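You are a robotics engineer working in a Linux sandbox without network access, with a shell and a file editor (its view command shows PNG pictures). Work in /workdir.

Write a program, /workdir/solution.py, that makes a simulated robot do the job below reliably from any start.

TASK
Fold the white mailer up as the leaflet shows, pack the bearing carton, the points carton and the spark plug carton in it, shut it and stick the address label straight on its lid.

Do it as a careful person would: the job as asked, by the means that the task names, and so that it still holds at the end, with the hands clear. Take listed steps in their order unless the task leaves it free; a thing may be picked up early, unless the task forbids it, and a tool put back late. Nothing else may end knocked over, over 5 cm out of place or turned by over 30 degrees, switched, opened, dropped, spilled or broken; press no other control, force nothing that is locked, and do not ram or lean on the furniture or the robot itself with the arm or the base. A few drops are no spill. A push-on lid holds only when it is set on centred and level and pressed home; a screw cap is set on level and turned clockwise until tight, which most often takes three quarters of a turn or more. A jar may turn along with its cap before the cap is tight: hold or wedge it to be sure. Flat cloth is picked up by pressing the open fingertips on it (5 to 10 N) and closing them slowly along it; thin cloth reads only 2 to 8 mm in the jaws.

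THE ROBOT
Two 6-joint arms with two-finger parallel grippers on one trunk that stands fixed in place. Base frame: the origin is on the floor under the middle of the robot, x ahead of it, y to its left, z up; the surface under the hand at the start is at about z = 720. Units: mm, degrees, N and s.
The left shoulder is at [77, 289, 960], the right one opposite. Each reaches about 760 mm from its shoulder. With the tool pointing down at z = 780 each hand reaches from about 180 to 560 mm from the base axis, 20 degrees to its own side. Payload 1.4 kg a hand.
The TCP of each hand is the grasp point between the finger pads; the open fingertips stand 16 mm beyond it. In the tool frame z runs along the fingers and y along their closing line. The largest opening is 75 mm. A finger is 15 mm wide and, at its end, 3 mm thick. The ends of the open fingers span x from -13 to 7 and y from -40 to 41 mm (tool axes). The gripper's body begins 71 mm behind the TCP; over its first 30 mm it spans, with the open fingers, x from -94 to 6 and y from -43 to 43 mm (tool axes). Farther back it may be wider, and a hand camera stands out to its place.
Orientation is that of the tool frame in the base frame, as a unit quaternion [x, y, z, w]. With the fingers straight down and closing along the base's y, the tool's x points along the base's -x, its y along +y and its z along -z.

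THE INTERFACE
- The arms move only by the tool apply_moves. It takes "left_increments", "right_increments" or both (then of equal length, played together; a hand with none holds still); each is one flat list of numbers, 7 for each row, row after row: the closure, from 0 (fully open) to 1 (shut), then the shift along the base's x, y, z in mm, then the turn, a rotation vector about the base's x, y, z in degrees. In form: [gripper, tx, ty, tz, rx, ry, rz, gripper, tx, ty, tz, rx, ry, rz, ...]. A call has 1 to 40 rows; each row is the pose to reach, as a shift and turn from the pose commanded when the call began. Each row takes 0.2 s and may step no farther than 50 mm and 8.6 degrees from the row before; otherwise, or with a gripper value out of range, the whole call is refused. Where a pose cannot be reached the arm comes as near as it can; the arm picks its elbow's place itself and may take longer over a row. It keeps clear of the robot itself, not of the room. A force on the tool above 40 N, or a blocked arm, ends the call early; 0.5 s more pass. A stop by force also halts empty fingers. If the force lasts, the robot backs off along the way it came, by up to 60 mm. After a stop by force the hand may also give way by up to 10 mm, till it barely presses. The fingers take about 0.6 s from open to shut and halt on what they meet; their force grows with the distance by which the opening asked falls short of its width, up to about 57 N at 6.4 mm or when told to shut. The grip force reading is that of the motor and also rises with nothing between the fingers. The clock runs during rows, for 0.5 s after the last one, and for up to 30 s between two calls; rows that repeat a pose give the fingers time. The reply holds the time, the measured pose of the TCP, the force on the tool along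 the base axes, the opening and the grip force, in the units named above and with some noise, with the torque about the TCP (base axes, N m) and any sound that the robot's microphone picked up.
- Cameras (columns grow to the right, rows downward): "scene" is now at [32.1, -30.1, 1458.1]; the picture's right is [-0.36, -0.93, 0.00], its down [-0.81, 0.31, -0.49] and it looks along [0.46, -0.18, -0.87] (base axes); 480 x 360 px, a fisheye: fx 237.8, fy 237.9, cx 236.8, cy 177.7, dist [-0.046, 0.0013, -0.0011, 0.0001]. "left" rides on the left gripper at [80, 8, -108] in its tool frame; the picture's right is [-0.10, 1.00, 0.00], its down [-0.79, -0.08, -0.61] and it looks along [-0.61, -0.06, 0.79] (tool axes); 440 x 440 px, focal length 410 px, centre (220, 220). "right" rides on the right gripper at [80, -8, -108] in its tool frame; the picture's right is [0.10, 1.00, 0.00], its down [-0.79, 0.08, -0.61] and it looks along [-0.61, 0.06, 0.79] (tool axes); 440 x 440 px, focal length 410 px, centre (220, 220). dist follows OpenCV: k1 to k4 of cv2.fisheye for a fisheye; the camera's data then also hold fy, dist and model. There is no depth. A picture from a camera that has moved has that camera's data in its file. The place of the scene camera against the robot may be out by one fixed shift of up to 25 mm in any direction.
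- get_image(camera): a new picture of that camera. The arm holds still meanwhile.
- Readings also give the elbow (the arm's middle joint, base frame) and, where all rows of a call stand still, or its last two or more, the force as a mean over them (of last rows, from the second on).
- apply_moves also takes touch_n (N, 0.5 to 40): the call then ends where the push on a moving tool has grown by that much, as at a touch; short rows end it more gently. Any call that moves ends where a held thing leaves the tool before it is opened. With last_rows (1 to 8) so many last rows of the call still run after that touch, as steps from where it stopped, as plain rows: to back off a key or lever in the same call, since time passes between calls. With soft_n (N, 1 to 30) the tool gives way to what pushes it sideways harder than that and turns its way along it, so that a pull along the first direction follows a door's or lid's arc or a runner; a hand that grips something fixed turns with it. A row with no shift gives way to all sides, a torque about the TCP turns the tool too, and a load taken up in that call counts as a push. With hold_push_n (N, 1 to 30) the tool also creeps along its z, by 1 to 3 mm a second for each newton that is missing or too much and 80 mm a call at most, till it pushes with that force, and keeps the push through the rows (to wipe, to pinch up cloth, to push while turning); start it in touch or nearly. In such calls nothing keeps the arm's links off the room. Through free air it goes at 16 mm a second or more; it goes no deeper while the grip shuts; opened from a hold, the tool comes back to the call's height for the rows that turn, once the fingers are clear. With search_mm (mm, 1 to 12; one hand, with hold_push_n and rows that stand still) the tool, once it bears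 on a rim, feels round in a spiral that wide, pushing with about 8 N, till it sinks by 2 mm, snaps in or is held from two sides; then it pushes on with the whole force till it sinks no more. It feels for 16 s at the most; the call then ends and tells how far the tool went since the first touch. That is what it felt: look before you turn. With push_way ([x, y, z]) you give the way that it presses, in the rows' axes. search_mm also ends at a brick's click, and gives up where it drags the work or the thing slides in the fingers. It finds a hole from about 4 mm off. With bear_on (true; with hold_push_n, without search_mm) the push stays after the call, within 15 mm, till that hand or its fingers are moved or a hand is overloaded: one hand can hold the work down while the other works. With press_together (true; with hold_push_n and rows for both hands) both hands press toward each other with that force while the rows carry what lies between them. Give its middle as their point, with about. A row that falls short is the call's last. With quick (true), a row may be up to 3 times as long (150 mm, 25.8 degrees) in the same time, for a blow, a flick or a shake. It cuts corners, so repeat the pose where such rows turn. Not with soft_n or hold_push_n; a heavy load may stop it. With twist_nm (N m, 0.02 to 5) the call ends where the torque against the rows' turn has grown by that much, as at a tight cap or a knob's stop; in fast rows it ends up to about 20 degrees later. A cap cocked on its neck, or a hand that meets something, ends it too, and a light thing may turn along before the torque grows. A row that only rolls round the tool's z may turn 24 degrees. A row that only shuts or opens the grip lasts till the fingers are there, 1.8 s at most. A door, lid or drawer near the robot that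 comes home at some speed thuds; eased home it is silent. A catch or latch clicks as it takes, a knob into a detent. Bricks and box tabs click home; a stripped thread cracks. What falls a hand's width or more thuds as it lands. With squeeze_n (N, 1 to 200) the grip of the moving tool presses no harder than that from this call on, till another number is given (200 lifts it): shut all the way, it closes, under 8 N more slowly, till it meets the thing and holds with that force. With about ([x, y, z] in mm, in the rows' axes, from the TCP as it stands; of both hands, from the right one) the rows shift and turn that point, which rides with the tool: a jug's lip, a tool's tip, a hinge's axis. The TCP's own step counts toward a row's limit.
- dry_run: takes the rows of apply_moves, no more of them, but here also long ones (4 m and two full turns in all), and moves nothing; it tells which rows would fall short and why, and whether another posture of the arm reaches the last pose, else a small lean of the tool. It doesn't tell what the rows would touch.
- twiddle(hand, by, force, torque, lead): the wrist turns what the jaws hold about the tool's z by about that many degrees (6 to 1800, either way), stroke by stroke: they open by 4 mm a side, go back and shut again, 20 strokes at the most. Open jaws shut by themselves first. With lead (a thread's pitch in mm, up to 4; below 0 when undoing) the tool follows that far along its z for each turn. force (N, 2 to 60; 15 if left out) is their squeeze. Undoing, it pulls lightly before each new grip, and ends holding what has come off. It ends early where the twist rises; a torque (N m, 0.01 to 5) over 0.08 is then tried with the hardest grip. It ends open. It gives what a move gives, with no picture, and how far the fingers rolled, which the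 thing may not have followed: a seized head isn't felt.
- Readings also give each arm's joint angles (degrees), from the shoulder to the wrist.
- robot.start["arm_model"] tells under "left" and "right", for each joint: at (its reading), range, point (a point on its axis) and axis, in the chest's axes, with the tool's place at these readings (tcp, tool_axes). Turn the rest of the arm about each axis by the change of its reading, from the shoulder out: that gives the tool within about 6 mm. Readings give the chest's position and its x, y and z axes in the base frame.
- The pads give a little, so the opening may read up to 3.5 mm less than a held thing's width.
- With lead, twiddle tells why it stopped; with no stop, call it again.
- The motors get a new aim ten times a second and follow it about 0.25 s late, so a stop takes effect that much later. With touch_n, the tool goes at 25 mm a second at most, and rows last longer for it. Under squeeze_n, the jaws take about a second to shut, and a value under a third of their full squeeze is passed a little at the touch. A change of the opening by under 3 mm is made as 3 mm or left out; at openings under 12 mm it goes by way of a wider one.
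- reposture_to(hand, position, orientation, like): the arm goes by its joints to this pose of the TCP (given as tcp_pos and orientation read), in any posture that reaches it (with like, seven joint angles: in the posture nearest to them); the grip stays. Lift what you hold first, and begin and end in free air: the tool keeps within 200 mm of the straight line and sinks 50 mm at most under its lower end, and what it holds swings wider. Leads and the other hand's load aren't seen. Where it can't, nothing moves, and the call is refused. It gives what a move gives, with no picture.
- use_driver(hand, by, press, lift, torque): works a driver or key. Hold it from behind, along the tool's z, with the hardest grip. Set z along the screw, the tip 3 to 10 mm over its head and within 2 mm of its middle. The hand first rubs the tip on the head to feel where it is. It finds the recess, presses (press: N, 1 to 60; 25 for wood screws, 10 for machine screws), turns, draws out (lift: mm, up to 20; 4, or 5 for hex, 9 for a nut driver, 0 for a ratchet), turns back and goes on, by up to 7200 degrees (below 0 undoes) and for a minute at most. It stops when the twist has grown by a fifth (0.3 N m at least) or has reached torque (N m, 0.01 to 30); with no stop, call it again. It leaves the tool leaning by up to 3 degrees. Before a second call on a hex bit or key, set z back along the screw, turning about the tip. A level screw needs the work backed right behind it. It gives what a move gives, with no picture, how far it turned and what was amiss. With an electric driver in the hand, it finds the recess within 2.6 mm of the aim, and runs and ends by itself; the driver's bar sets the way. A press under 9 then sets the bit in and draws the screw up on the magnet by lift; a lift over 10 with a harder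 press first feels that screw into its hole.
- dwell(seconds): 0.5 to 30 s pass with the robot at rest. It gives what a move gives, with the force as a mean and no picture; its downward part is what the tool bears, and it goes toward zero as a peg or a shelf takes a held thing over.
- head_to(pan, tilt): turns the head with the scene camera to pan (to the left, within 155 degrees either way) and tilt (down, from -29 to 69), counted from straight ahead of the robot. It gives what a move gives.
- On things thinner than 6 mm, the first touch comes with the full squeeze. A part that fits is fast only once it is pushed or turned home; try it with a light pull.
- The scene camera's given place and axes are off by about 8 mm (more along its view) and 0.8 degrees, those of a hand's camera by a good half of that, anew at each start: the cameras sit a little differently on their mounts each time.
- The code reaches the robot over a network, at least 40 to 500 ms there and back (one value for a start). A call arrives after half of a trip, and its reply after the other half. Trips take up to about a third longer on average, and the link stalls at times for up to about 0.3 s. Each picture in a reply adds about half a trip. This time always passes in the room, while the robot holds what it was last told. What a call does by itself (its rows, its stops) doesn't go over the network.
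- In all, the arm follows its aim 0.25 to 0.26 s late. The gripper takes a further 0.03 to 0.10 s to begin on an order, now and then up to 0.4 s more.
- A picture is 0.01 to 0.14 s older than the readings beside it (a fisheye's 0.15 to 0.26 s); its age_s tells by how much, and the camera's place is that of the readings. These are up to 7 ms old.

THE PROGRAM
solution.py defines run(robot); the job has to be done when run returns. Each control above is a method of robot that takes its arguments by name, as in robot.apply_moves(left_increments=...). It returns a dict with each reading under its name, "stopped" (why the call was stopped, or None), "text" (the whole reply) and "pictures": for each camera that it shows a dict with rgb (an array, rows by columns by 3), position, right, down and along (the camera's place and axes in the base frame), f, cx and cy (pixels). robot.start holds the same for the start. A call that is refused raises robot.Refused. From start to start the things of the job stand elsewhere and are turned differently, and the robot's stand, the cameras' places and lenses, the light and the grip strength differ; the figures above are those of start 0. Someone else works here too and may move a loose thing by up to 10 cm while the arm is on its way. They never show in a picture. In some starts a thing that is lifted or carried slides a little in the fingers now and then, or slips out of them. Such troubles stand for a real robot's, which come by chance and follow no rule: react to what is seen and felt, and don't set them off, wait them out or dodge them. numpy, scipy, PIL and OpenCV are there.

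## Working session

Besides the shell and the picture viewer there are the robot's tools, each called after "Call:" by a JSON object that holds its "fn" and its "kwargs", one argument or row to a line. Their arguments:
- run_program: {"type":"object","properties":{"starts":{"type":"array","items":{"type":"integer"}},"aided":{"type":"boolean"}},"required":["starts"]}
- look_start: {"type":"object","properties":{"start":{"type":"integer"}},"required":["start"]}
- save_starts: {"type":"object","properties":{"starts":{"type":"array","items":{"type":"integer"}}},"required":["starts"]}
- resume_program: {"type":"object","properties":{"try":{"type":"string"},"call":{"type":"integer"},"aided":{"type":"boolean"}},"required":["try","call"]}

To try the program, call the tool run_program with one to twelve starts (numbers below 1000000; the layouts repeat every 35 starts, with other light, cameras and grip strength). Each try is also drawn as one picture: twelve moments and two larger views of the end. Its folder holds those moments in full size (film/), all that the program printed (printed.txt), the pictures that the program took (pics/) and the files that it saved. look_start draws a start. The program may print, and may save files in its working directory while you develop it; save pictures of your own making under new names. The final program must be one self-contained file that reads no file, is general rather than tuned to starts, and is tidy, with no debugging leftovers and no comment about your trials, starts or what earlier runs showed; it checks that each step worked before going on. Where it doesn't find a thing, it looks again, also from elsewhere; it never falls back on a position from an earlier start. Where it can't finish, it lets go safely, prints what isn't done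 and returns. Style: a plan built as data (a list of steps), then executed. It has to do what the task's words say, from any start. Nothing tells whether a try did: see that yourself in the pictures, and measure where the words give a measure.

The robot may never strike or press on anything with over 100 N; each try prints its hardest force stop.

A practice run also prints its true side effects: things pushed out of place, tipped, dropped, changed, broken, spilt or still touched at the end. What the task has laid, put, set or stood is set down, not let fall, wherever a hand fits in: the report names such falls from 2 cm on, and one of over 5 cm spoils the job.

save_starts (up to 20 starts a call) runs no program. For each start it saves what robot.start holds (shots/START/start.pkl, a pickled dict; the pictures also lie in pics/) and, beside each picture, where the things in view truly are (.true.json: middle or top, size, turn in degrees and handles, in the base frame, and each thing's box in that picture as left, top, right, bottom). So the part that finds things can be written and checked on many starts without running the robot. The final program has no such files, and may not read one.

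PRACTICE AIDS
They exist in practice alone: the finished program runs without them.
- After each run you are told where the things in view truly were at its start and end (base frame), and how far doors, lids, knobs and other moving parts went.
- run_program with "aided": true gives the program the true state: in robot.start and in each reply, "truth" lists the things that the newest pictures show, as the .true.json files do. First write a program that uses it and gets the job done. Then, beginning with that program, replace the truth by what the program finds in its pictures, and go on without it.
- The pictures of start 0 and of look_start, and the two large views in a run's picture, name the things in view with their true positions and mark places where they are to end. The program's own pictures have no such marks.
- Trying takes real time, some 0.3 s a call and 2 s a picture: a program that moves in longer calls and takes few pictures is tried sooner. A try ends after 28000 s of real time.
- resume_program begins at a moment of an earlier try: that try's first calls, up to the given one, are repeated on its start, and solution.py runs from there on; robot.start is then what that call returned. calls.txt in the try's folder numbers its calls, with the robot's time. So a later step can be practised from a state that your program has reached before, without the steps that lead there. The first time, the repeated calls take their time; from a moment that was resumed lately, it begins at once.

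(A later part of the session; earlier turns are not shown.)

```bash
cd /workdir; sed -n 1,68p src/e_place.py; cat src/g_lid.py src/h_label.py
```

```text
# ---------------------------------------------------------------- making room

def box(left, right, front, back):
    return [(left, front), (right, front), (right, back), (left, back)]


class Station:
    """Where the mailer lies for a stage of the work: as near to a handy place as may be, with room for all that it
    and the low parts of the hands sweep. The farther left it lies, the more it is turned."""

    def __init__(self, x, y, most_y, turn, card, hands):
        self.x, self.y, self.most_y, self.turn, self.card = x, y, most_y, turn, card
        self.rim = np.vstack([edge_points(polygon, 8)[0] for polygon in card + hands])

    def yaw(self, y):
        return -90 + self.turn * (y - self.y)

    def cost(self, frame, room):
        x, y = frame[:2, 3]
        lack = max(0, 15 - room(apply(frame, self.rim)).min())
        return np.square([(x - self.x) / 12, (y - self.y) / 50, wrap(yaw_of(frame) - self.yaw(y)) / 4, lack / 2]).sum()

    def place(self, job):
        room = distance_to(job.clutter)
        return min((on_table(x, y, self.yaw(y) + skew) for x, y, skew in product(
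            range(self.x, self.x - 55, -6), range(self.y - 60, self.most_y + 1, 10), (-4, 0, 4))), key=lambda T: self.cost(T, room))

    def suits(self, job):
        """Whether the mailer lies well enough where it is."""
        room, best = distance_to(job.clutter), self.place(job)
        return self.cost(job.frame, room) < self.cost(best, room) + 2 or max(np.divide(gap(best, job.frame), (9, 3))) < 1


FLAT = Station(416, 20, 180, 0.12, [BLANK, box(-250, 250, -160, 70)], [box(0, 271, -135, 65)])
LEFT_SIDE = Station(415, 10, 180, 0.08, [box(-275, 233, -125, 125)], [])
RIGHT_SIDE = Station(395, 10, 240, 0.03, [box(-110, 275, -125, 125)], [box(0, 303, -171, 186), box(0, 360, -156, 96)])
SHUTTING = Station(440, 0, 120, 0.0, [box(-150, 150, -100, 100)], [box(0, 195, -100, 130)])
STATIONS = (FLAT, LEFT_SIDE, RIGHT_SIDE, SHUTTING)
PIVOT = shift(0, 60)            # the middle of the flat blank


def drag_route(job, target):
    """Poses of the flat blank, a stroke apart, that take it to target past the things that can't be moved."""
    room = distance_to(job.clutter | (GRID[..., 0] < 120))
    rim = edge_points(BLANK, 12)[0]
    frame_at = lambda p: on_table(*p) @ inv(PIVOT)
    clear = lambda p: room(apply(frame_at(p), rim)).min()
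    start, end = (np.r_[(T @ PIVOT)[:2, 3], yaw_of(T)] for T in (job.frame, target))
    needed, turn, routes = min(20, clear(start) - 3, clear(end) - 3), wrap(end[2] - start[2]), []
    for yaw in start[2] + np.array([turn, turn - 360 * np.sign(turn)]):
        routes.append([start, np.r_[end[:2], yaw]])
        routes += [[start, np.r_[x, y, start[2]], np.r_[x, y, yaw], np.r_[end[:2], yaw]]
                   for x in range(400, 501, 20) for y in range(0, 261, 20)]
    strokes = lambda a, b: max(np.linalg.norm((b - a)[:2]) / 110, abs(b - a)[2] / 45)
    for route in sorted(routes, key=lambda route: sum(map(strokes, route, route[1:])) + 0.01 * len(route)):
        legs = [(a, b) for a, b in zip(route, route[1:]) if strokes(a, b) > 0.12 or b is route[-1]]
        if all(clear(p) >= needed for a, b in legs for p in np.linspace(a, b, 2 + int(8 * strokes(a, b)))):
            return [frame_at(p) for a, b in legs for p in np.linspace(a, b, 2 + int(strokes(a, b)))[1:]]
    raise Failed("there is no room to turn the mailer")


def between_frames(A, B, count):
    """Frames of the mailer, evenly from A to B."""
    return [blend(A @ PIVOT, B @ PIVOT, s) @ inv(PIVOT) for s in np.linspace(0, 1, count)]


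def drag(job, target):
    """One stroke: both hands press on the flat blank and slide it to target."""
# ---------------------------------------------------------------- the lid

LID = 61.5                      # the height of the shut lid
TRAY = {**STANDING, **{side + part: angle for side in ("left ", "right ") for part, angle in (
    ("front ear", 90), ("back ear", 90), ("outer", 90), ("top", 80), ("inner", 100))}}


def hold_side(job, arm):
    """Holds the mailer by its side wall."""
    jaws = lambda height=0: shift(-99.5, -26, 44 + height) @ heading(90, 45, 180)
    job.swing(arm, Way(jaws(70), 40))
    job.confirm()
    job.move(arm, jaws(70), jaws())
    job.rig.settle(arm)
    job.rig.grip(arm, 0, 26)
    job.move(arm, Way(push=(0, 0, -12)))
    job.confirm()

    def release():
        job.move(arm, SLACK)
        job.rig.grip(arm, 40)
        job.move(arm, jaws(70))
    return release


def at_flap(panel, lid, angle, point, slant, camera, tilt=0):
    """Jaws either side of a flap's plane, at a point of its crease's frame; they point at the crease, but for slant."""
    return crease(panel, {**TRAY, "lid": lid}) @ ry(-angle) @ shift(*point) @ ry(-tilt) @ tool(
        (0, 0, 0), (-cos(slant), sin(slant), 0), (camera * sin(slant), camera * cos(slant), 0))


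def turn_flap(job, arm, panel, along, slant, moment, lids):
    """Turns the tuck or a wing in between the fingers, while the lid goes through the given angles."""
    def turned(a, share):
        lid = np.interp(a, (0, 105), lids)
        tip, hinge = at_flap(panel, lid, a, (26, along, 0), slant, 1), crease(panel, {**TRAY, "lid": lid})
        force = 0 * UP if "wing" in panel else rotate(rx(lid), BACK) * (moment + 4 * (lids[0] - lid)) / 120
        torque = -hinge[:3, 1] * moment - np.cross(tip[:3, 3] - apply(hinge, (0, along, 0)), force)
        return Way(tip, 0, share * np.r_[force, torque])

    #@ nm=panel.replace('left',arm.name); K=('lid','tuck','Llidwing','Rlidwing','fW','bW'); base={**job.assume}; job.assume=base; TOUCH.add(nm)
    start = at_flap(panel, 0, lids[0], (26, along, 0), slant, 1)
    job.swing(arm, Way(start @ shift(z=-80), 50))
    job.move(arm, start)
    job.rig.settle(arm)
    job.move(arm, Way(turned(0, 0).tip, 20), speed=60)
    job.rig.grip(arm, 0)
    #@ brief(job,'pinched',arm,arm.name,*K); job.assume=lambda s:{**base,nm:105*s,'lid':np.interp(s,(0,1),lids)}
    job.follow(arm, *[turned(a, min(1, a / 30)) for a in steps(0, 105, 10)], most=3)
    job.rig.wait(8)
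    #@ brief(job,'turned',arm,'scene',*K); job.assume=lambda s:{**base,nm:105-40*s,'lid':np.interp(105-40*s,(0,105),lids)}
    job.move(arm, *[turned(a, (a - 65) / 40) for a in steps(105, 65, 10)])
    #@ job.assume=job.assume(1)
    job.rig.grip(arm, 24)
    job.draw_back(arm, 70)
    #@ brief(job,'let go',arm,'',*K)


def flatten_wing(job, arm):
    """Squeezes a wing that has been turned in flat against the lid, so that it keeps more than a right angle."""
    def beside(x, width):
        """One finger is just behind the lid, with its tip so far out from the wing's crease."""
        return at_flap("left wing", 0, 0, (x, -190, width / 2 - 5), 35, -1)

    def astride(x, width=44):
        return Way(beside(x, width), width, (np.interp(x, (-25, 0, 25, 35), (3.2, 4.5, 1.4, 0)), 0, 0))

    #@ nm=arm.name+' wing'; K=('lid','tuck','Llidwing','Rlidwing','LWtop','RWtop'); base={**job.assume}; job.assume=base; TOUCH.add(nm); lids=(0,0)
    job.swing(arm, Way(astride(50).tip @ shift(z=-35), 44))
    job.move(arm, astride(50))
    job.rig.settle(arm)
    #@ brief(job,'before',arm,arm.name,*K); job.assume=lambda s:{**base,nm:65+60*s*s,'lid':np.interp(s,(0,.67),lids)}
    job.follow(arm, *map(astride, steps(50, -25, 7)), most=6)
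    #@ brief(job,'astride',arm,arm.name,*K); job.assume=None
    job.move(arm, astride(-25, 14), speed=30)
    job.rig.grip(arm, 0)
    job.move(arm, SLACK)
    job.rig.wait(10)
    #@ brief(job,'flat',arm,arm.name,*K)
    job.move(arm, Way(beside(-25, 72), 72), beside(40, 72), speed=50)
    #@ job.assume={**base,nm:103,'lid':lids[1]/2}; brief(job,'flap done',arm,'scene',*K)


def fold_wing(job, arm):
    #@ job.assume={**job.angles}; TOUCH.update([a+b for a in ('left ','right ') for b in ('outer','inner','top','front ear')])
    release = hold_side(job, job.other(arm))
    if job.angles.get(arm.name + " wing", 0) < 45:
        turn_flap(job, arm, "left wing", -205, 33, 160, (0, 0))
        job.angles[arm.name + " wing"] = 65
    flatten_wing(job, arm)
    job.angles[arm.name + " wing"] = 103
    job.stand_off(arm)
    release()
    job.stand_off(job.other(arm))


def fold_tuck(job, arm):
    #@ job.assume={**job.angles}
    if job.angles.get("tuck", 0) > 40:
        return
    release = hold_side(job, job.other(arm))
    turn_flap(job, arm, "tuck", 65, -14, 280, (15, -28))
    job.angles["tuck"] = 58
    job.stand_off(arm)
    release()
    job.stand_off(job.other(arm))


def shut_lid(job, arm):
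    """Brings the lid down with one finger on it, while the other keeps the tuck turned in. That pushes the mailer
    back, so the other hand backs it up."""
    helper = job.other(arm)

    def jaws(lid, point, tilt, slant, width, finger):
        T = at_flap("tuck", lid, 0, (point[0], -24, point[2]), slant, 1, tilt)
        return T @ shift(0, -finger * np.sign(T[:3, 1] @ rotate(rx(lid), -BACK)) * width / 2, 0)

    def push(lid, along, onto):
        return rotate(crease("tuck", {**TRAY, "lid": lid}), (-along, 0, onto))

    def tucking(tuck):
        lid, tilt, slant, width, along, onto = between(tuck, (
            (58, -5, 12, -48, 58, 0, 0), (62, 5, 5, -46, 58, 1.5, 0.4), (70, 13, 0, -42, 58, 3, 0.2), (82, 15, -10, -38, 58, 4.3, 0),
            (95, 14, -18, -35, 54, 5.5, -0.3), (113, 14, -28, -35, 46, 6.6, -0.6)))
        return Way(jaws(lid, apply(ry(-tuck), (40, 0, -1.4)), tilt, slant, width, 1), width, push(lid, along, onto))

    def astride(lid, along=7.0):
        return Way(jaws(lid, (-30, 0, -1.4), -30, -35, 33, -1), 33, push(lid, along, np.interp(lid, (14, 30), (0, 2.2 - along / 7))),
                   loose=push(lid, 1, 0))

    def pressing(lid, width=62):
        return Way(jaws(lid, (-30, 0, -1.4), -10 - 0.7 * lid, -35, width, -1), width, push(lid, 0, 3.5))

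    def backing(force=0.0, off=0.0):
        return Way(shift(-26 - off, 68 + off / 2, 46 + off) @ heading(-3, 45, 90), 0, -force * BACK, loose=BACK)

    #@ K=('lid','tuck','Llidwing','Rlidwing','fW','bW'); base={**TRAY,'tuck':58,'left wing':104,'right wing':104}; job.assume={**base,'lid':-5}; TOUCH.update(['lid','front','tuck'])
    job.swing(helper, backing(off=70))
    job.swing(arm, Way(shift(-50, 0, 25) @ tucking(58).tip, 58))
    job.confirm()
    job.move(arm, shift(z=14) @ tucking(58).tip)
    job.rig.settle(arm)
    #@ brief(job,'before',arm,arm.name,*K)
    for tuck in (58, 60, 62, 66, *steps(66, 113, 6), 113):
        #@ job.assume={**base,'lid':np.interp(tuck,(58,62,70),(-5,5,14)),'tuck':tuck}
        job.follow(arm, tucking(tuck), most=3)
        #@ brief(job,'t%d'%tuck,arm,arm.name*int(tuck in(62,113)),*K,wait=0)
    job.move(helper, shift(0, 14) @ backing().tip, backing(0.8), speed=80)
    job.rig.grip(arm, 33)
    #@ brief(job,'backed',helper,helper.name,*K); brief(job,'   ',arm,'',wait=0)
    for lid in steps(14, 66, 7):
        #@ job.assume={**base,'lid':lid,'tuck':114}
        way = astride(lid)
        job.rig.follow(job.placed({arm: [way], helper: [backing(max(0.8, way.push[1] - 0.5))]}), most=3)
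        #@ brief(job,'a%d'%lid,arm,arm.name*int(lid>65),*K,wait=0)
    job.rig.move(job.placed({arm: [Way(pressing(68, 33).tip, 33, push(68, 2, 3))], helper: [backing(1.5)]}), 60)
    #@ brief(job,'turned',arm,arm.name,*K,wait=0)
    for lid in (69, 73, 78, 84, 90, 90):
        #@ job.assume={**base,'lid':lid,'tuck':np.interp(lid,(70,90),(104,90))}
        job.follow(arm, pressing(lid), most=3, speed=50)
        #@ brief(job,'p%d'%lid,arm,arm.name*int(lid==78),*K,wait=0)
        if (arm.tip - arm.wanted)[2, 3] > 16:
            raise Failed("the lid doesn't go down")
    for force in (6, 9):
        job.move(arm, Way(push=(0, 0, -force)))
        #@ brief(job,'press',arm,'',*K)
    job.move(helper, Way(shift(0, 14) @ backing().tip, push=(0, 0, 0)), backing(off=70))
    job.rig.wait(8)
    #@ brief(job,'home',arm,'',*K)
    job.move(arm, SLACK, shift(z=80) @ pressing(90).tip, speed=40)
    job.angles.update(lid=90, tuck=90)
    job.stand_off(arm, helper)


def lid_is_shut(job, arm):
    """Looks at the lid from the side."""
    helper = job.other(arm)
    job.locate()
    job.swing(helper, Way(shift(-150, 0, 120) @ heading(0, 82, 180), OPEN))
    job.angles["lid"] = job.fit(job.look(helper), job.frame, ["lid"])[1]["lid"]
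    #@ brief(job,'lid seen at %.0f'%job.angles['lid'],helper,helper.name,'lid','tuck','LWtop','RWtop')
    job.stand_off(helper)
    return job.angles["lid"] > 84


# ---------------------------------------------------------------- the label

PINCHED = 14.0                  # the length of the label's free end that is taken between the fingers
PEEL = ((3, 12, 4), (8, 25, 10), (16, 38, 15), (20, 52, 15), (15, 70, 15), (0, 90, 10))      # ahead, up, more dip
LABEL_PLACE = (17, -4)


def at_label(dip, slant):
    """Jaws over and under a strip that runs along x and dips; they point along it, but for slant."""
    return ry(dip) @ tool((0, 0, 0), (cos(slant), sin(slant), 0), (0, -1, 0))


def laying(job, slant, angle, height=0):
    """The pose at which the label's far end lies on the lid and the rest of it rises at an angle."""
    free = LABEL[0] - PINCHED - 4
    far_end = job.frame @ shift(LABEL_PLACE[0], LABEL_PLACE[1] + LABEL[0] / 2, LID) @ rz(90)
    return far_end @ shift(-free * cos(angle), 0, free * sin(angle) + height) @ at_label(28, slant)


def peel_label(job, arm):
    """Takes the label by its free end and peels it off the feeder. Gives the slant of the fingers on it."""
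    def path(label, dip, slant):
        pose = lambda x, z, more=0: label @ shift(PINCHED - LABEL[0] / 2 + x, 0, z) @ at_label(dip + more, slant)
        return [pose(-42, 30), pose(-22, 3), pose(0, 0)] + [pose(*step) for step in PEEL]

    def merit(dip, slant):
        room = arm.room(*path(job.label, dip, slant), laying(job, slant, 5), laying(job, slant, 38, 30))
        return min(room, 5) - (dip - 30) / 8 - abs(slant - 5) / 20

    job.label = job.find(find_label, "label")
    dip, slant = max(product(range(30, 56, 5), range(-15, 56, 10)), key=lambda choice: merit(*choice))
    job.swing_to(arm, Way(path(job.label, dip, slant)[0], OPEN))
    job.rig.settle(arm)
    view = job.look(arm)
    light = np.minimum(view.light / 2.2, 1)
    seen = max((fit_place(view, light, label_faces, seek(view, [(light, label_faces)], shift(z=z) @ job.label, 14, (-4, 0, 4), 2.0), 6.0)
                for z in (-6, 0, 6)), key=lambda fit: fit[1])
    #@ print('   label',dip,slant,(seen[0]-job.label)[:3,3],round(yaw_of(seen[0])-yaw_of(job.label),1),round(seen[1],2))
    if seen[1] < 0.6:
        raise Moved("the label isn't where it was")
    _, before, grasp, *peel = path(seen[0], dip, slant)
    job.rig.move({arm: [Way(before, 26)]}, 60)
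    job.rig.settle(arm)
    job.rig.move({arm: [grasp]}, 30)
    job.rig.settle(arm)
    #@ brief(job,'at label',arm,arm.name)
    job.rig.grip(arm, 0)
    job.rig.move({arm: peel}, 30)
    #@ brief(job,'peeled',arm,arm.name)
    return slant


def stick_label(job, arm):
    """Lays the label on the lid from its far end on; the other hand presses it down."""
    helper = job.other(arm)
    dab = lambda y, height=0: shift(LABEL_PLACE[0], LABEL_PLACE[1] + y, LID + height) @ heading(-15, 58, 180)
    slant = peel_label(job, arm)
    job.locate()
    job.swing_to(arm, laying(job, slant, 38, 55))
    job.confirm()
    job.rig.move({arm: [laying(job, slant, 38, 55), laying(job, slant, 38, 12)]})
    job.rig.settle(arm, within=0.5)
    #@ brief(job,'above',arm,arm.name)
    for angle in (38, 30, 20, 10, 5):
        job.rig.move({arm: [laying(job, slant, angle)]}, 30)
        job.rig.settle(arm, tries=2)
    job.swing(helper, Way(shift(-135, 10, 25) @ dab(24), 0))
    job.move(helper, dab(24, 20), dab(24, 6))
    job.rig.settle(helper)
    job.move(helper, dab(24), Way(push=(0, 0, -7)), speed=30)
    job.rig.wait(1)
    #@ brief(job,'pressed',helper,helper.name)
    job.rig.grip(arm, 6)
    away = [shift(*rotate(job.frame, way)) @ laying(job, slant, 5) for way in ((0, -15, 5), (0, -35, 15), (110, -45, 60))]
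    job.rig.move({arm: away[:2]}, 20)
    job.rig.move({arm: away[2:]})
    job.stand_off(arm)
    job.move(helper, SLACK, dab(24, 25))
    for y, width in product((36, 18, 0, -18, -36), (0, 40)):
        pose = lambda height: shift(LABEL_PLACE[0], LABEL_PLACE[1] + y, LID + height) @ heading(60, 80, 180)
        job.move(helper, Way(pose(14), width), pose(2), Way(push=-7 * UP), SLACK, pose(14), speed=60)
    job.move(helper, pose(60))
    job.stand_off(helper)


def label_is_on(job, arm):
    """Whether the label's print is seen on the lid, and lies straight."""
    over = lambda dip: Way(shift(-20, -10 + 2 * (dip - 105), LID + 80) @ heading(90, dip, 180), OPEN)
    job.swing(arm, over(job.handiest(arm, (105, 95, 85, 75), lambda dip: [over(dip)])))
    view = job.look(arm)
    job.stand_off(arm)
    x, y = np.meshgrid(np.arange(-75, 75, 0.5), np.arange(-52, 52, 0.5))
    uv = view.project(apply(job.frame, np.stack([x, y, 0 * x + LID], -1)))
    light = sample(view.light, uv)
    ink = (light < 0.92 * blur(light, 5)) & grown(sample(view.free, uv) > 0.99, -12)
    if ink.sum() < 400:
        return False
    lines = lambda a: np.square(np.histogram(y[ink] * cos(a) - x[ink] * sin(a), np.arange(-90.25, 90))[0]).sum()
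    skew = max(np.arange(-30, 30, 0.5), key=lines)
    #@ print('   ink',ink.sum(),skew,x[ink].mean(),y[ink].mean())
    return abs(skew) < 8
```

```bash
cd /workdir; cat dev/devlib.py; cat dev/o.sh; cat dev/build.sh; cat dev/x.py
```

```text
import pickle, os, sys, copyreg, time
REAL={}
import builtins
def print(*a,**k):
    if 'file' in k or globals().get('MOCK'): return builtins.print(*a,**k)
    with open('out.txt','a') as f: builtins.print(*a,file=f,**k)
    if str(a[0]).startswith(('Trouble','GAVE','Not done','The mailer is')): builtins.print(*[str(x)[:200] for x in a])
np.set_printoptions(precision=1,suppress=True,linewidth=200)
class Spy:
    """dev wrapper: counts calls, keeps the newest truth"""
    def __init__(s,robot,n=0): s.r=robot; s.n=n; s.start=robot.start; s.Refused=robot.Refused; s.truth={t['name']:t for t in robot.start.get('truth',[])}; s.last=robot.start
    def __getattr__(s,k):
        def f(**a):
            t0=time.time(); r=getattr(s.r,k)(**a); s.n+=1; s.last=r; REAL[k]=REAL.get(k,0)+time.time()-t0
            s.truth={t['name']:t for t in r.get('truth',[])}
            for key in r:
                if 'sound' in key or 'hear' in key or 'short' in key or 'reach' in key: print('   [%d] %s: %s'%(s.n,key,r[key]))
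            for line in r.get('text','').splitlines():
                if re.search('click|thud|heard|crack',line): print('   [%d] TEXT'%s.n,line[:200])
            if r.get('stopped'): print('   [%d] STOP'%s.n,r['stopped'])
            return r
        return f
def _arm(name,d):
    a=Arm.__new__(Arm); a.__dict__.update(d); return a
class P(pickle.Pickler):
    def persistent_id(s,o):
        if isinstance(o,Spy): return 'spy'
        if isinstance(o,(type,type(_arm))) and globals().get(o.__name__) is o: return 'cls:'+o.__name__
    def reducer_override(s,o):
        if globals().get(type(o).__name__) is type(o) and not isinstance(o,(type,Spy)): return copyreg._reconstructor,(type(o),object,None),o.__dict__
        return NotImplemented
def save(job,name):
    spy=job.rig.robot; job.assume=None
    with open(f'ck_{name}.pkl','wb') as f: P(f).dump((job,spy.n))
    print('CHECKPOINT',name,'call',spy.n)
def restore(robot,run,name):
    spy=Spy(robot)
    class U(pickle.Unpickler):
        def persistent_load(s,pid): return spy if pid=='spy' else globals()[pid[4:]]
    job,spy.n=U(open(f'/workdir/runs/{run}/ck_{name}.pkl','rb')).load()
    for a in job.arms: a.push=np.r_[a.push,np.zeros(6-len(a.push))]; a.extra=getattr(a,'extra',np.zeros(3)); a.adrift=getattr(a,'adrift',False)
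    JOBS[:]=[job]; job.rig.jolts=[]
    return job
JOBS=[]
AB={'left':'L','right':'R','front':'f','back':'b','outer':'out','inner':'in','wall':'W','ear':'E','lid':'lid','wing':'wing','top':'top','tuck':'tuck','flap':''}
def angles(job):
    T=job.rig.robot.truth; s=' '.join(''.join(AB[w] for w in n.split()[2:])+'=%d'%round(t['now']) for n,t in sorted(T.items()) if 'now' in t)
    m=T.get('white mailer')
    return s+(' | %s yaw %.0f tilt %s'%([int(v) for v in m['centre']],m['yaw'],m['tilt']) if m else '')
def where(job,arm):
    B=np.eye(4) if job.frame is None else job.frame
    return "%s %s F%s w%.0f"%(arm.name[0],apply(inv(B),arm.tip[:3,3]),rotate(inv(B),arm.force),arm.opening)
def show(job,label,*cams):
    job.rig.wait()
    for c in cams:
        r=job.rig.call('get_image',camera=c); cv2.imwrite('s_%03d_%s_%s.png'%(job.rig.robot.n,label.replace(' ','_'),c),r['pictures'][c]['rgb'][...,::-1])
    print(f'[{job.rig.robot.n}]',label,*[where(job,a) for a in job.arms if a.tip[2,3]<915 or abs(a.tip[1,3])<400],'|',angles(job))
def brief(job,label,arm,cam,*keys,wait=0):
    if wait: job.rig.wait()
    for c in cam.split():
        r=job.rig.call('get_image',camera=c); cv2.imwrite('s_%03d_%s_%s.png'%(job.rig.robot.n,label.replace(' ','_'),c),r['pictures'][c]['rgb'][...,::-1])
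    print(f'[{job.rig.robot.n}]',label,where(job,arm),'g%.0f'%arm.grip_force,*[w for w in angles(job).split() if w.split('=')[0] in keys],angles(job).partition('|')[2].replace(', ',',').replace('yaw ','').replace(' tilt 0','') if keys else '')
_wait=Rig.wait
def _logged(s,seconds=0.5):
    _wait(s,seconds)
    if isinstance(s.robot,Spy):
        with open('log.txt','a') as f:
            for a in s.arms: print(a.side,*a.aim,*a.q,*a.force,*s.robot.last[a.name+'_wrist_torque'],file=f)
Rig.wait=_logged
import re
def dry(job,arm,tips):
    origin=chain(arm.side,arm.aim)[0]; flat=[]
    for T in tips:
        T=T@inv(TIP); flat+=[1-arm.width/OPEN,*(T[:3,3]-origin[:3,3]),*rotvec(T@inv(origin))]
    return job.rig.robot.dry_run(**{arm.name+'_increments':[float(v) for v in flat]})
def finger(T,toward,width):
    return T@shift(0,-np.sign(T[:3,1]@toward)*(width/2+2),0)
def seen_tip(job,arm):
    v=job.look(arm); f,info,share=match_blank(v,job.frame,6)
    return inv(f)@arm.tip_at(arm.q),share
def now(job,name): return job.rig.robot.truth.get('white mailer '+name,{}).get('now',np.nan)
def quick_carry(job,arm,src,dst,width,z=6):
    rig=job.rig; best=None
    for k in (0,90,180,270):
        for lean in (0,15,30,40):
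            G=rz(k)@tool((0,0,z+5*sin(lean)),(sin(lean),0,-cos(lean)),(-1,0,0)); room=min(arm.solve(P@shift(z=h)@G)[1] for P in (src,dst) for h in (0,80))-lean/3
            if best is None or room>best[0]: best=room,G
    G=best[1]; rig.swing({arm:src@shift(z=90)@G}); rig.move({arm:[Way(src@shift(z=30)@G,width=75)]}); rig.settle(arm); rig.move({arm:[src@G]},60)
    rig.send({arm:[(arm.aim,0)]},squeeze_n=8); rig.move({arm:[src@shift(z=60)@G,dst@shift(z=60)@G,dst@shift(z=10)@G]}); rig.move({arm:[dst@G]},30); rig.send({arm:[(arm.aim,75)]},squeeze_n=200); rig.move({arm:[dst@shift(z=90)@G]})
def true_frame(job):
    t=job.rig.robot.truth.get('white mailer')
    if t and not globals().get('MOCK'): job.frame=on_table(t['centre'][0],t['centre'][1],t['yaw'])
    return job.frame
def ori(az,el,roll): return rz(az)@ry(90+el)@rz(180+roll)
_rmove=Rig.move
def _lmove(s,paths,speed=120.0,**o):
    _rmove(s,paths,speed,**o)
    if isinstance(s.robot,Spy) and not globals().get('MOCK'):
        with open('moves.txt','a') as f:
            B=JOBS[0].frame if JOBS and JOBS[0].frame is not None else np.eye(4)
            print(s.robot.n,*['%s want%s miss%s push%s w%.0f g%.0f dq%s'%(a.name[0],apply(inv(B),a.wanted[:3,3]).round(),rotate(inv(B),(a.tip-a.wanted)[:3,3]).round(),rotate(inv(B),a.push[:3]),a.opening,a.grip_force,(a.aim-a.q).round()) for a in paths],file=f)
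Rig.move=_lmove
NOTE=[]; LEANS=[]; LOADS=[]
def log_view(job,view,name):
    if globals().get('MOCK'): return
    spy=job.rig.robot; p=spy.last['pictures'][name]
    pickle.dump(dict(picture=p,pose=view.pose,free=np.packbits(view.free>0),truth=spy.truth,frame=job.frame,angles=job.angles),open('v_%04d_%s.pkl'%(spy.n,name),'wb'))
def short(n): return ''.join(AB[w] for w in n.split())
def true_angles(job):
    out={}
    for n,t in job.rig.robot.truth.items():
        if 'now' in t: out[' '.join(w for w in n.split()[2:] if w not in('wall','flap') and not(w=='lid' and 'lid ' in n))]=t['now']
    return out
def log_locate(job,frame,angles,share,unsure):
    t=job.rig.robot.truth.get('white mailer'); A=true_angles(job)
    print('[%d] at'%job.rig.robot.n,frame[:2,3].round(),'%.1f'%yaw_of(frame),'share %.2f'%share,'err %s'%np.r_[frame[:2,3]-t['centre'][:2],wrap(yaw_of(frame)-t['yaw'])] if t else '',
          *['%s=%.0f%s'%(short(n),a,'/%.0f'%A[n] if n in A else '') for n,a in angles.items() if n in unsure or abs(a-A.get(n,a))>6])
def log_map(job,view):
    im=np.dstack([view.plan(view.rgb[...,k]) for k in (2,1,0)]).astype(np.uint8); im[job.clutter,2]=255; im[job.table&~grown(job.table,-1)]=(255,0,255)
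    for c in job.cartons: cv2.polylines(im,[cell(laid(c.frame,rectangle(*c.size[:2]))).round().astype(np.int32)],True,(0,255,0))
    cv2.imwrite('map_%d.png'%job.rig.robot.n,im.transpose(1,0,2)[::-1,::-1])
    for n,f in [(c.name,c.frame) for c in job.cartons]+[('address label',job.label)]:
        t=job.rig.robot.truth.get(n); print('   ',n,f[:2,3].round(),round(yaw_of(f)),t and np.r_[f[:2,3]-t['centre'][:2],(yaw_of(f)-t['yaw']+45)%90-45])
STRICT=False
def play(robot,first=0,last=99,source=None):
    """dev driver: steps first..last, a checkpoint after each"""
    job=restore(robot,*source) if source else Job(Spy(robot)); JOBS[:]=[job]; job.assume={}
    cs=job.cartons; job.cartons=job.all=getattr(job,'all',list(cs)); plan=make_plan(job); job.cartons=cs
    for k,step in list(enumerate(plan))[first:last+1]:
        print('==',k,step.title,time.strftime('%H:%M:%S'),{a:round(b) for a,b in REAL.items()},'cpu %.0f'%time.process_time()); REAL.clear(); LEANS.clear(); LOADS.clear(); job.assume=dict(job.angles)
        ok=carry_out(job,step)
        if LEANS: print('   lean',max(LEANS,key=lambda l:l[1]))
        if LOADS: print('   load',max(LOADS,key=lambda l:l[1]))
        if not ok: print('GAVE UP',step.title); show(job,'failed','scene','left','right'); return job
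        save(job,'s%d'%k)
    if last>=len(plan)-1: job.park(); show(job,'end','scene'); print('The mailer is done')
    return job

def auto(robot):
    """the checkpoint whose time matches this resumed start"""
    import glob
    t=robot.start['t']; best=None
    if t<0.5: return None,0
    for f in sorted(glob.glob('/workdir/runs/*/out.txt')):
        d=os.path.dirname(f)
        if not os.path.exists(d+'/calls.txt') or not glob.glob(d+'/ck_*'): continue
        T={int(l.split()[0]):float(l.split()[1]) for l in open(d+'/calls.txt') if l[0].isdigit()}
        for name,n in re.findall(r'CHECKPOINT (\S+) call (\d+)',open(f).read()):
            if int(n) in T and (best is None or abs(T[int(n)]-t)<=best[0]): best=abs(T[int(n)]-t),os.path.basename(d),name
    print('RESUMED',best)
    return best[1:],int(re.search(r'\d+',best[2]).group())+1
def popped(default=None):
    import fcntl
    with open('/workdir/dev/queue.txt','r+') as f:
        fcntl.flock(f,fcntl.LOCK_EX); L=f.read().splitlines(); f.seek(0); f.truncate(); f.write('\n'.join(L[1:]))
    print('PARAMS',L[:1]); return eval(L[0]) if L else default
X={}
def go(robot,last=99,count=None):
    source,first=auto(robot)
    return play(robot,first,last if count is None else first+count-1,source)
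#!/bin/bash
# o.sh run start firststep [laststep]
awk -v a=$3 -v b=${4:-99} '/^== /{k=$2} k>=a && k<=b' /workdir/runs/$1_start$2/out.txt | grep -v -E "^CHECK|^   (load|lean|prise lean)" | sed -E 's/ [0-9:]{8} \{.*//; s/np.float[0-9]*//g; s/  +/ /g; s/\[ /[/g; s/\. / /g; s/\.\]/]/g' | cut -c1-${W:-170}
#!/bin/bash
cd /workdir; cat src/*.py dev/devlib.py dev/shape.py $1 | sed -E 's/^( *)#@ /\1/' > solution.py; python3 -m py_compile solution.py
def run(robot):
    go(robot)
```

```bash
cd /workdir; ls runs/103_start24 | grep -v -E "^v_|^ck_" | head -60; ls runs/103_start24/film; cat runs/103_start24/printed.txt | tail -20
```

```text
calls.txt
film
film.png
log.txt
map_294.png
map_5.png
map_69.png
moves.txt
out.txt
pics
printed.txt
s_1173_set_left.png
s_1225_set_right.png
s_1241_trouble_scene.png
s_1242_trouble_left.png
s_1243_trouble_right.png
s_1297_set_left.png
s_1332_pinched_left.png
s_1345_turned_scene.png
s_1357_before_left.png
s_1369_astride_left.png
s_1375_flat_left.png
s_1377_flap_done_scene.png
s_1419_pinched_right.png
s_1432_turned_scene.png
s_1447_before_right.png
s_1459_astride_right.png
s_1465_flat_right.png
s_1467_flap_done_scene.png
s_1503_pinched_right.png
s_1516_turned_scene.png
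s_1542_before_right.png
s_1546_t62_right.png
s_1556_t113_right.png
s_1558_t113_right.png
s_1563_backed_left.png
s_1572_a66_right.png
s_1574_turned_right.png
s_1578_p78_right.png
s_1594_lid_seen_at_92_left.png
s_1627_at_label_right.png
s_1632_peeled_right.png
s_1647_above_right.png
s_1684_pressed_left.png
s_1710_end_scene.png
s_377_trouble_scene.png
s_378_trouble_left.png
s_379_trouble_right.png
s_688_ears_scene.png
s_960_ears_scene.png
solution.py
00_0s.png
01_626s.png
02_1452s.png
03_1807s.png
04_1967s.png
05_2365s.png
06_2461s.png
07_2618s.png
08_2756s.png
09_2843s.png
10_3063s.png
11_3213s.png
Trouble as I tried to lift the front wall's edge: the edge slipped from the finger.
Trouble as I tried to pack the spark plug carton: the spark plug carton has been moved.
The mailer is done
```

```bash
cd /workdir; W=200 dev/o.sh 103 24 5 8;  W=200 dev/o.sh 103 24 19 20
```

```text
== 5 lift the front wall's edge
[351] at [414 44] -89.4 share 1.00 err [-0.8 -6.9 -0.4]
[354] at [414 44] -89.4 share 1.00 err [-0.7 -7.2 -0.4]
[368] caught l [-49.9 -87.6 4 ] F[0.1 -3.6 27.9] w65 g25 
[370] prised l [-28.8 -67.3 6 ] F[-0.5 2.1 25 ] w0 g45 fW=0 LinW=20 RinW=20 RWtop=0 [413,50,722] -89
Trouble as I tried to lift the front wall's edge: the edge slipped from the finger.
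[379] trouble l [-371.3 -80.9 189.8] F[-0.7 1.8 0.4] w75 | fW=0 LbE=0 LfE=0 LinW=20 Llidwing=0 LoutW=0 LWtop=0 | [419, 55, 722] yaw -90 tilt 0
[391] at [418 48] -90.4 share 0.99 err [-1.4 -7.4 -0.4]
[394] at [417 47] -90.4 share 0.99 err [-1.5 -7.8 -0.4]
[408] caught l [-49.5 -87.5 4 ] F[-0.7 -3.4 27.9] w64 g26 
[410] prised l [-47.4 -91.1 21.4] F[-0.9 -1.6 29.3] w57 g26 fW=30 LinW=20 RinW=20 RWtop=0 [418,54,722] -90
[417] at [415 48] -90.2 share 1.00 err [-0.6 -6.5 -0.2]
== 6 fold the front wall up
[420] at [416 48] -90.1 share 0.99 err [-0.4 -6.3 -0.1]
[432] at [416 48] -90.1 share 0.99 err [-0.3 -6.3 -0.1]
[459] front l [-41 -17.6 30.4] F[-2.3 -6.3 11.7] w40 g2 fW=140 [419,56,721] -91
[462] eased l [-43.1 -71.3 49.9] F[-2.5 -0.7 0.8] w6 g0 fW=77 [419,56,721] -91
[468] at [417 49] -91.2 share 0.98 err [-1.8 -6.8 -0.2] f=80 LfE=4/-1 RfE=4/-1
== 7 lift the left wing's edge
[471] at [417 49] -91.1 share 0.98 err [-1.8 -6.8 -0.1]
[486] caught l [-117.9 188.8 7.1] F[-1.4 -3.9 19.5] w54 g9 
[488] prised l [-117.2 188.7 22.7] F[-1.3 -4.3 18.3] w48 g10 LinW=20 Llidwing=32 LWtop=0 [420,58,722] -90
== 8 fold the back wall up
[496] at [417 51] -91.2 share 0.97 err [-2.1 -6.3 -1.2]
[508] at [417 51] -91.3 share 0.96 err [-1.9 -6 -1.3]
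[518] under l [-124.5 186.1 14 ] F[-0.7 -0.6 0.8] w30 g0 bW=0 fW=77 Llidwing=14 lid=0 [419,57,721] -91
[536] pinch l [-89.8 122.5 111.7] F[-0.1 0.2 0.2] w4 g28 bW=60 fW=77 Llidwing=22 lid=5 [419,57,721] -91
[550] 138 l [-88.9 -37.1 79.3] F[-1.6 -2.7 8.5] w3 g30 bW=139 fW=77 Llidwing=-12 lid=7 [418,58,721] -92
[559] pressed r [50.5 20.9 32.6] F[2.5 3.4 12.5] w0 g44 bW=148 fW=77 Llidwing=-10 lid=-7 [420,58,721] -93
[562] returned l [-88.6 71.3 127.7] F[0.3 -2.7 1.6] w3 g27 bW=91 Llidwing=3 lid=0 [426,53,727] -93 tilt 3
[570] at [424 47] -93.7 share 0.99 err [-1.5 -6.4 -0.7] Lwing=0/2 b=89 lid=-1 LbE=-14 RbE=-13
== 19 shut the lid
[1532] at [441 -1] -88.8 share 0.89 err [-2.6 -8 -0.8] Lin=96/103 Lwing=139/103 b=67/89 lid=30/-1 tuck=40/55
[1542] before r [-23.6 68.8 221.9] F[0.2 0.1 -1.4] w58 g0 bW=89 fW=90 Llidwing=103 lid=-1 tuck=55 [444,7,721] -88
[1543] t58 r [-23.3 67.4 207.9] F[-0.2 2.6 1.5] w58 g0 bW=89 fW=90 Llidwing=103 lid=0 tuck=59 [444,7,721] -88
[1544] t60 r [-23.8 54.8 204.8] F[-1.5 3.2 1.4] w58 g0 bW=90 fW=90 Llidwing=103 lid=5 tuck=58 [444,7,721] -88
[1546] t62 r [-23.7 42.7 201 ] F[-0.6 2.3 1.8] w58 g0 bW=91 fW=90 Llidwing=103 lid=8 tuck=60 [444,7,721] -88
[1547] t66 r [-23.1 34.4 198.5] F[-1 2.4 2 ] w58 g0 bW=91 fW=90 Llidwing=103 lid=9 tuck=69 [444,7,721] -88
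[1548] t71 r [-22.4 25.7 189.5] F[-0.8 3.1 3.2] w58 g0 bW=91 fW=90 Llidwing=103 lid=13 tuck=78 [444,7,721] -88
[1549] t77 r [-22.7 26 185.1] F[1.2 -1.3 1.4] w58 g0 bW=91 fW=90 Llidwing=103 lid=12 tuck=81 [444,7,721] -88
[1550] t83 r [-21.6 24.4 176.6] F[2 -2.6 1.7] w58 g0 bW=91 fW=90 Llidwing=103 lid=14 tuck=87 [444,7,721] -88
[1551] t89 r [-21.2 19.8 167.8] F[1.3 -2.6 2.3] w55 g0 bW=91 fW=90 Llidwing=103 lid=17 tuck=92 [444,7,721] -88
[1552] t95 r [-20.3 18.6 161.9] F[1.2 -4.3 3.6] w55 g0 bW=91 fW=90 Llidwing=103 lid=18 tuck=95 [444,7,721] -88
[1553] t101 r [-22.4 16.1 156.2] F[1.2 -3.7 2.6] w51 g1 bW=91 fW=90 Llidwing=103 lid=12 tuck=103 [444,7,721] -88
[1554] t107 r [-23 22.1 150.1] F[1.9 -4.8 2.1] w48 g0 bW=91 fW=90 Llidwing=103 lid=12 tuck=114 [444,7,721] -88
[1556] t113 r [-24.1 26.4 151.5] F[1.2 -4.8 3.5] w46 g5 bW=91 fW=90 Llidwing=103 lid=11 tuck=115 [444,7,721] -88
[1558] t113 r [-24.5 25.4 151 ] F[0.3 -2.6 5.6] w46 g4 bW=91 fW=90 Llidwing=103 lid=12 tuck=115 [444,7,721] -88
 [1560] STOP stopped in row 1 (right hand): the held thing left the tool; the commanded pose is now the measured one
 stop dev ('l', array([0.6, -1.6, 0.9, 1 , 0.4, 0.5]), array([11., 1]), array([16., 72., 51., 46., 48., 21])) ('r', array([-0.3, 3.2, -0.1, -1.6, 2.4, -1 ]), array([32., 3]), array([30., 60., 36., 73.
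[1563] backed l [-26.4 67.7 38.4] F[0.2 3.5 -1.1] w0 g41 bW=91 fW=90 Llidwing=103 lid=17 tuck=115 [443,7,721] -88
[1563] r [-26.3 20.6 156 ] F[1 -2.4 5.3] w33 g3 
[1564] a20 r [-26.6 10.2 151.7] F[-1.6 0.8 8.7] w34 g4 bW=91 fW=90 Llidwing=103 lid=22 tuck=115 [443,7,721] -88
[1565] a27 r [-25.4 0.6 146 ] F[-0.2 -0.2 8.1] w34 g4 bW=91 fW=90 Llidwing=103 lid=28 tuck=115 [443,7,721] -88
[1566] a33 r [-24.9 -9.2 137.3] F[-1.1 -2.1 8.1] w34 g5 bW=91 fW=90 Llidwing=103 lid=35 tuck=115 [443,7,721] -88
[1567] a40 r [-24.4 -16.9 129.7] F[-1.1 -2.8 7 ] w34 g4 bW=91 fW=90 Llidwing=103 lid=41 tuck=115 [443,7,721] -88
[1568] a46 r [-24.2 -24.7 120.3] F[-0.8 -4.7 7.3] w34 g5 bW=91 fW=90 Llidwing=103 lid=48 tuck=115 [443,7,721] -88
[1569] a53 r [-24 -31.3 109 ] F[-0.8 -5.3 6.5] w34 g5 bW=91 fW=90 Llidwing=103 lid=55 tuck=115 [443,7,721] -88
[1570] a59 r [-23.4 -36 98.2] F[-1.9 -5.2 4.2] w34 g5 bW=91 fW=90 Llidwing=103 lid=61 tuck=115 [443,7,721] -88
[1572] a66 r [-23.5 -37.8 85.2] F[-0.8 -8.1 4.6] w34 g6 bW=91 fW=90 Llidwing=103 lid=68 tuck=115 [444,7,721] -88
[1574] turned r [-25.8 -35.9 91.9] F[-0 -2.3 3.3] w34 g6 bW=91 fW=90 Llidwing=103 lid=69 tuck=103 [445,8,721] -89
[1575] p69 r [-18.6 -50.4 85.2] F[-1 2.2 1 ] w62 g0 bW=91 fW=90 Llidwing=103 lid=72 tuck=102 [439,5,721] -87
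[1576] p73 r [-18.2 -52.2 79.8] F[-0.8 1.5 2.9] w62 g0 bW=91 fW=90 Llidwing=103 lid=76 tuck=101 [439,5,721] -87
[1578] p78 r [-18 -54.1 72.7] F[0.6 1.4 3.5] w62 g1 bW=91 fW=90 Llidwing=103 lid=79 tuck=99 [439,5,721] -87
[1579] p84 r [-18.9 -55.3 64.4] F[2.1 -0.2 5 ] w62 g1 bW=91 fW=90 Llidwing=103 lid=84 tuck=95 [439,5,721] -87
[1580] p90 r [-20.8 -56.2 54.3] F[2.7 0.4 4.2] w62 g0 bW=91 fW=89 Llidwing=103 lid=91 tuck=89 [439,5,721] -87
[1581] p90 r [-21 -55.6 54.2] F[2 1.3 3 ] w62 g1 bW=91 fW=89 Llidwing=103 lid=91 tuck=89 [439,5,721] -87
[1582] press r [-22.7 -54.6 54.2] F[1.5 -1.3 10.1] w62 g0 bW=91 fW=89 Llidwing=103 lid=91 tuck=89 [439,5,721] -87
[1583] press r [-23.5 -53.3 54.4] F[1.3 -1.8 13 ] w62 g1 bW=91 fW=89 Llidwing=103 lid=91 tuck=89 [439,5,721] -87
[1585] home r [-22.7 -52.3 54.4] F[1 -1.7 12.3] w62 g1 bW=91 fW=89 Llidwing=103 lid=92 tuck=88 [439,5,721] -87
[1590] at [436 -3] -87.4 share 0.94 err [-3.1 -8.3 -0.4] Lin=96/103 Lwing=139/103
[1594] lid seen at 92 l [-150.1 -4.1 120.4] F[-1 -2.4 0 ] w75 g0 LWtop=76 lid=92 RWtop=80 tuck=88 
== 20 stick the label on
 label 30 5 [-3.8 -5.8 4.2] 0.2 0.94
[1627] at label r [322.8 3.1 83.4] F[0.3 -0.2 -0.6] w26 g0 
[1632] peeled r [323.6 1.9 166.9] F[-0.5 1.7 -0.3] w0 g54 
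[1634] at [436 -4] -87.5 share 0.94 Lin=96/103 Lwing=139/103
[1637] at [438 -4] -87.6 share 0.97 Lin=96/103 Lwing=139/103
[1647] above r [19.1 -15.3 118.1] F[-2.3 0.4 -1.2] w0 g54 
[1684] pressed l [19.5 21.3 67.6] F[-0.5 0.5 11.2] w0 g45 
 ink 3472 -1.0 14.409274193548388 4.4199308755760365
[1710] end | 
The mailer is done
```

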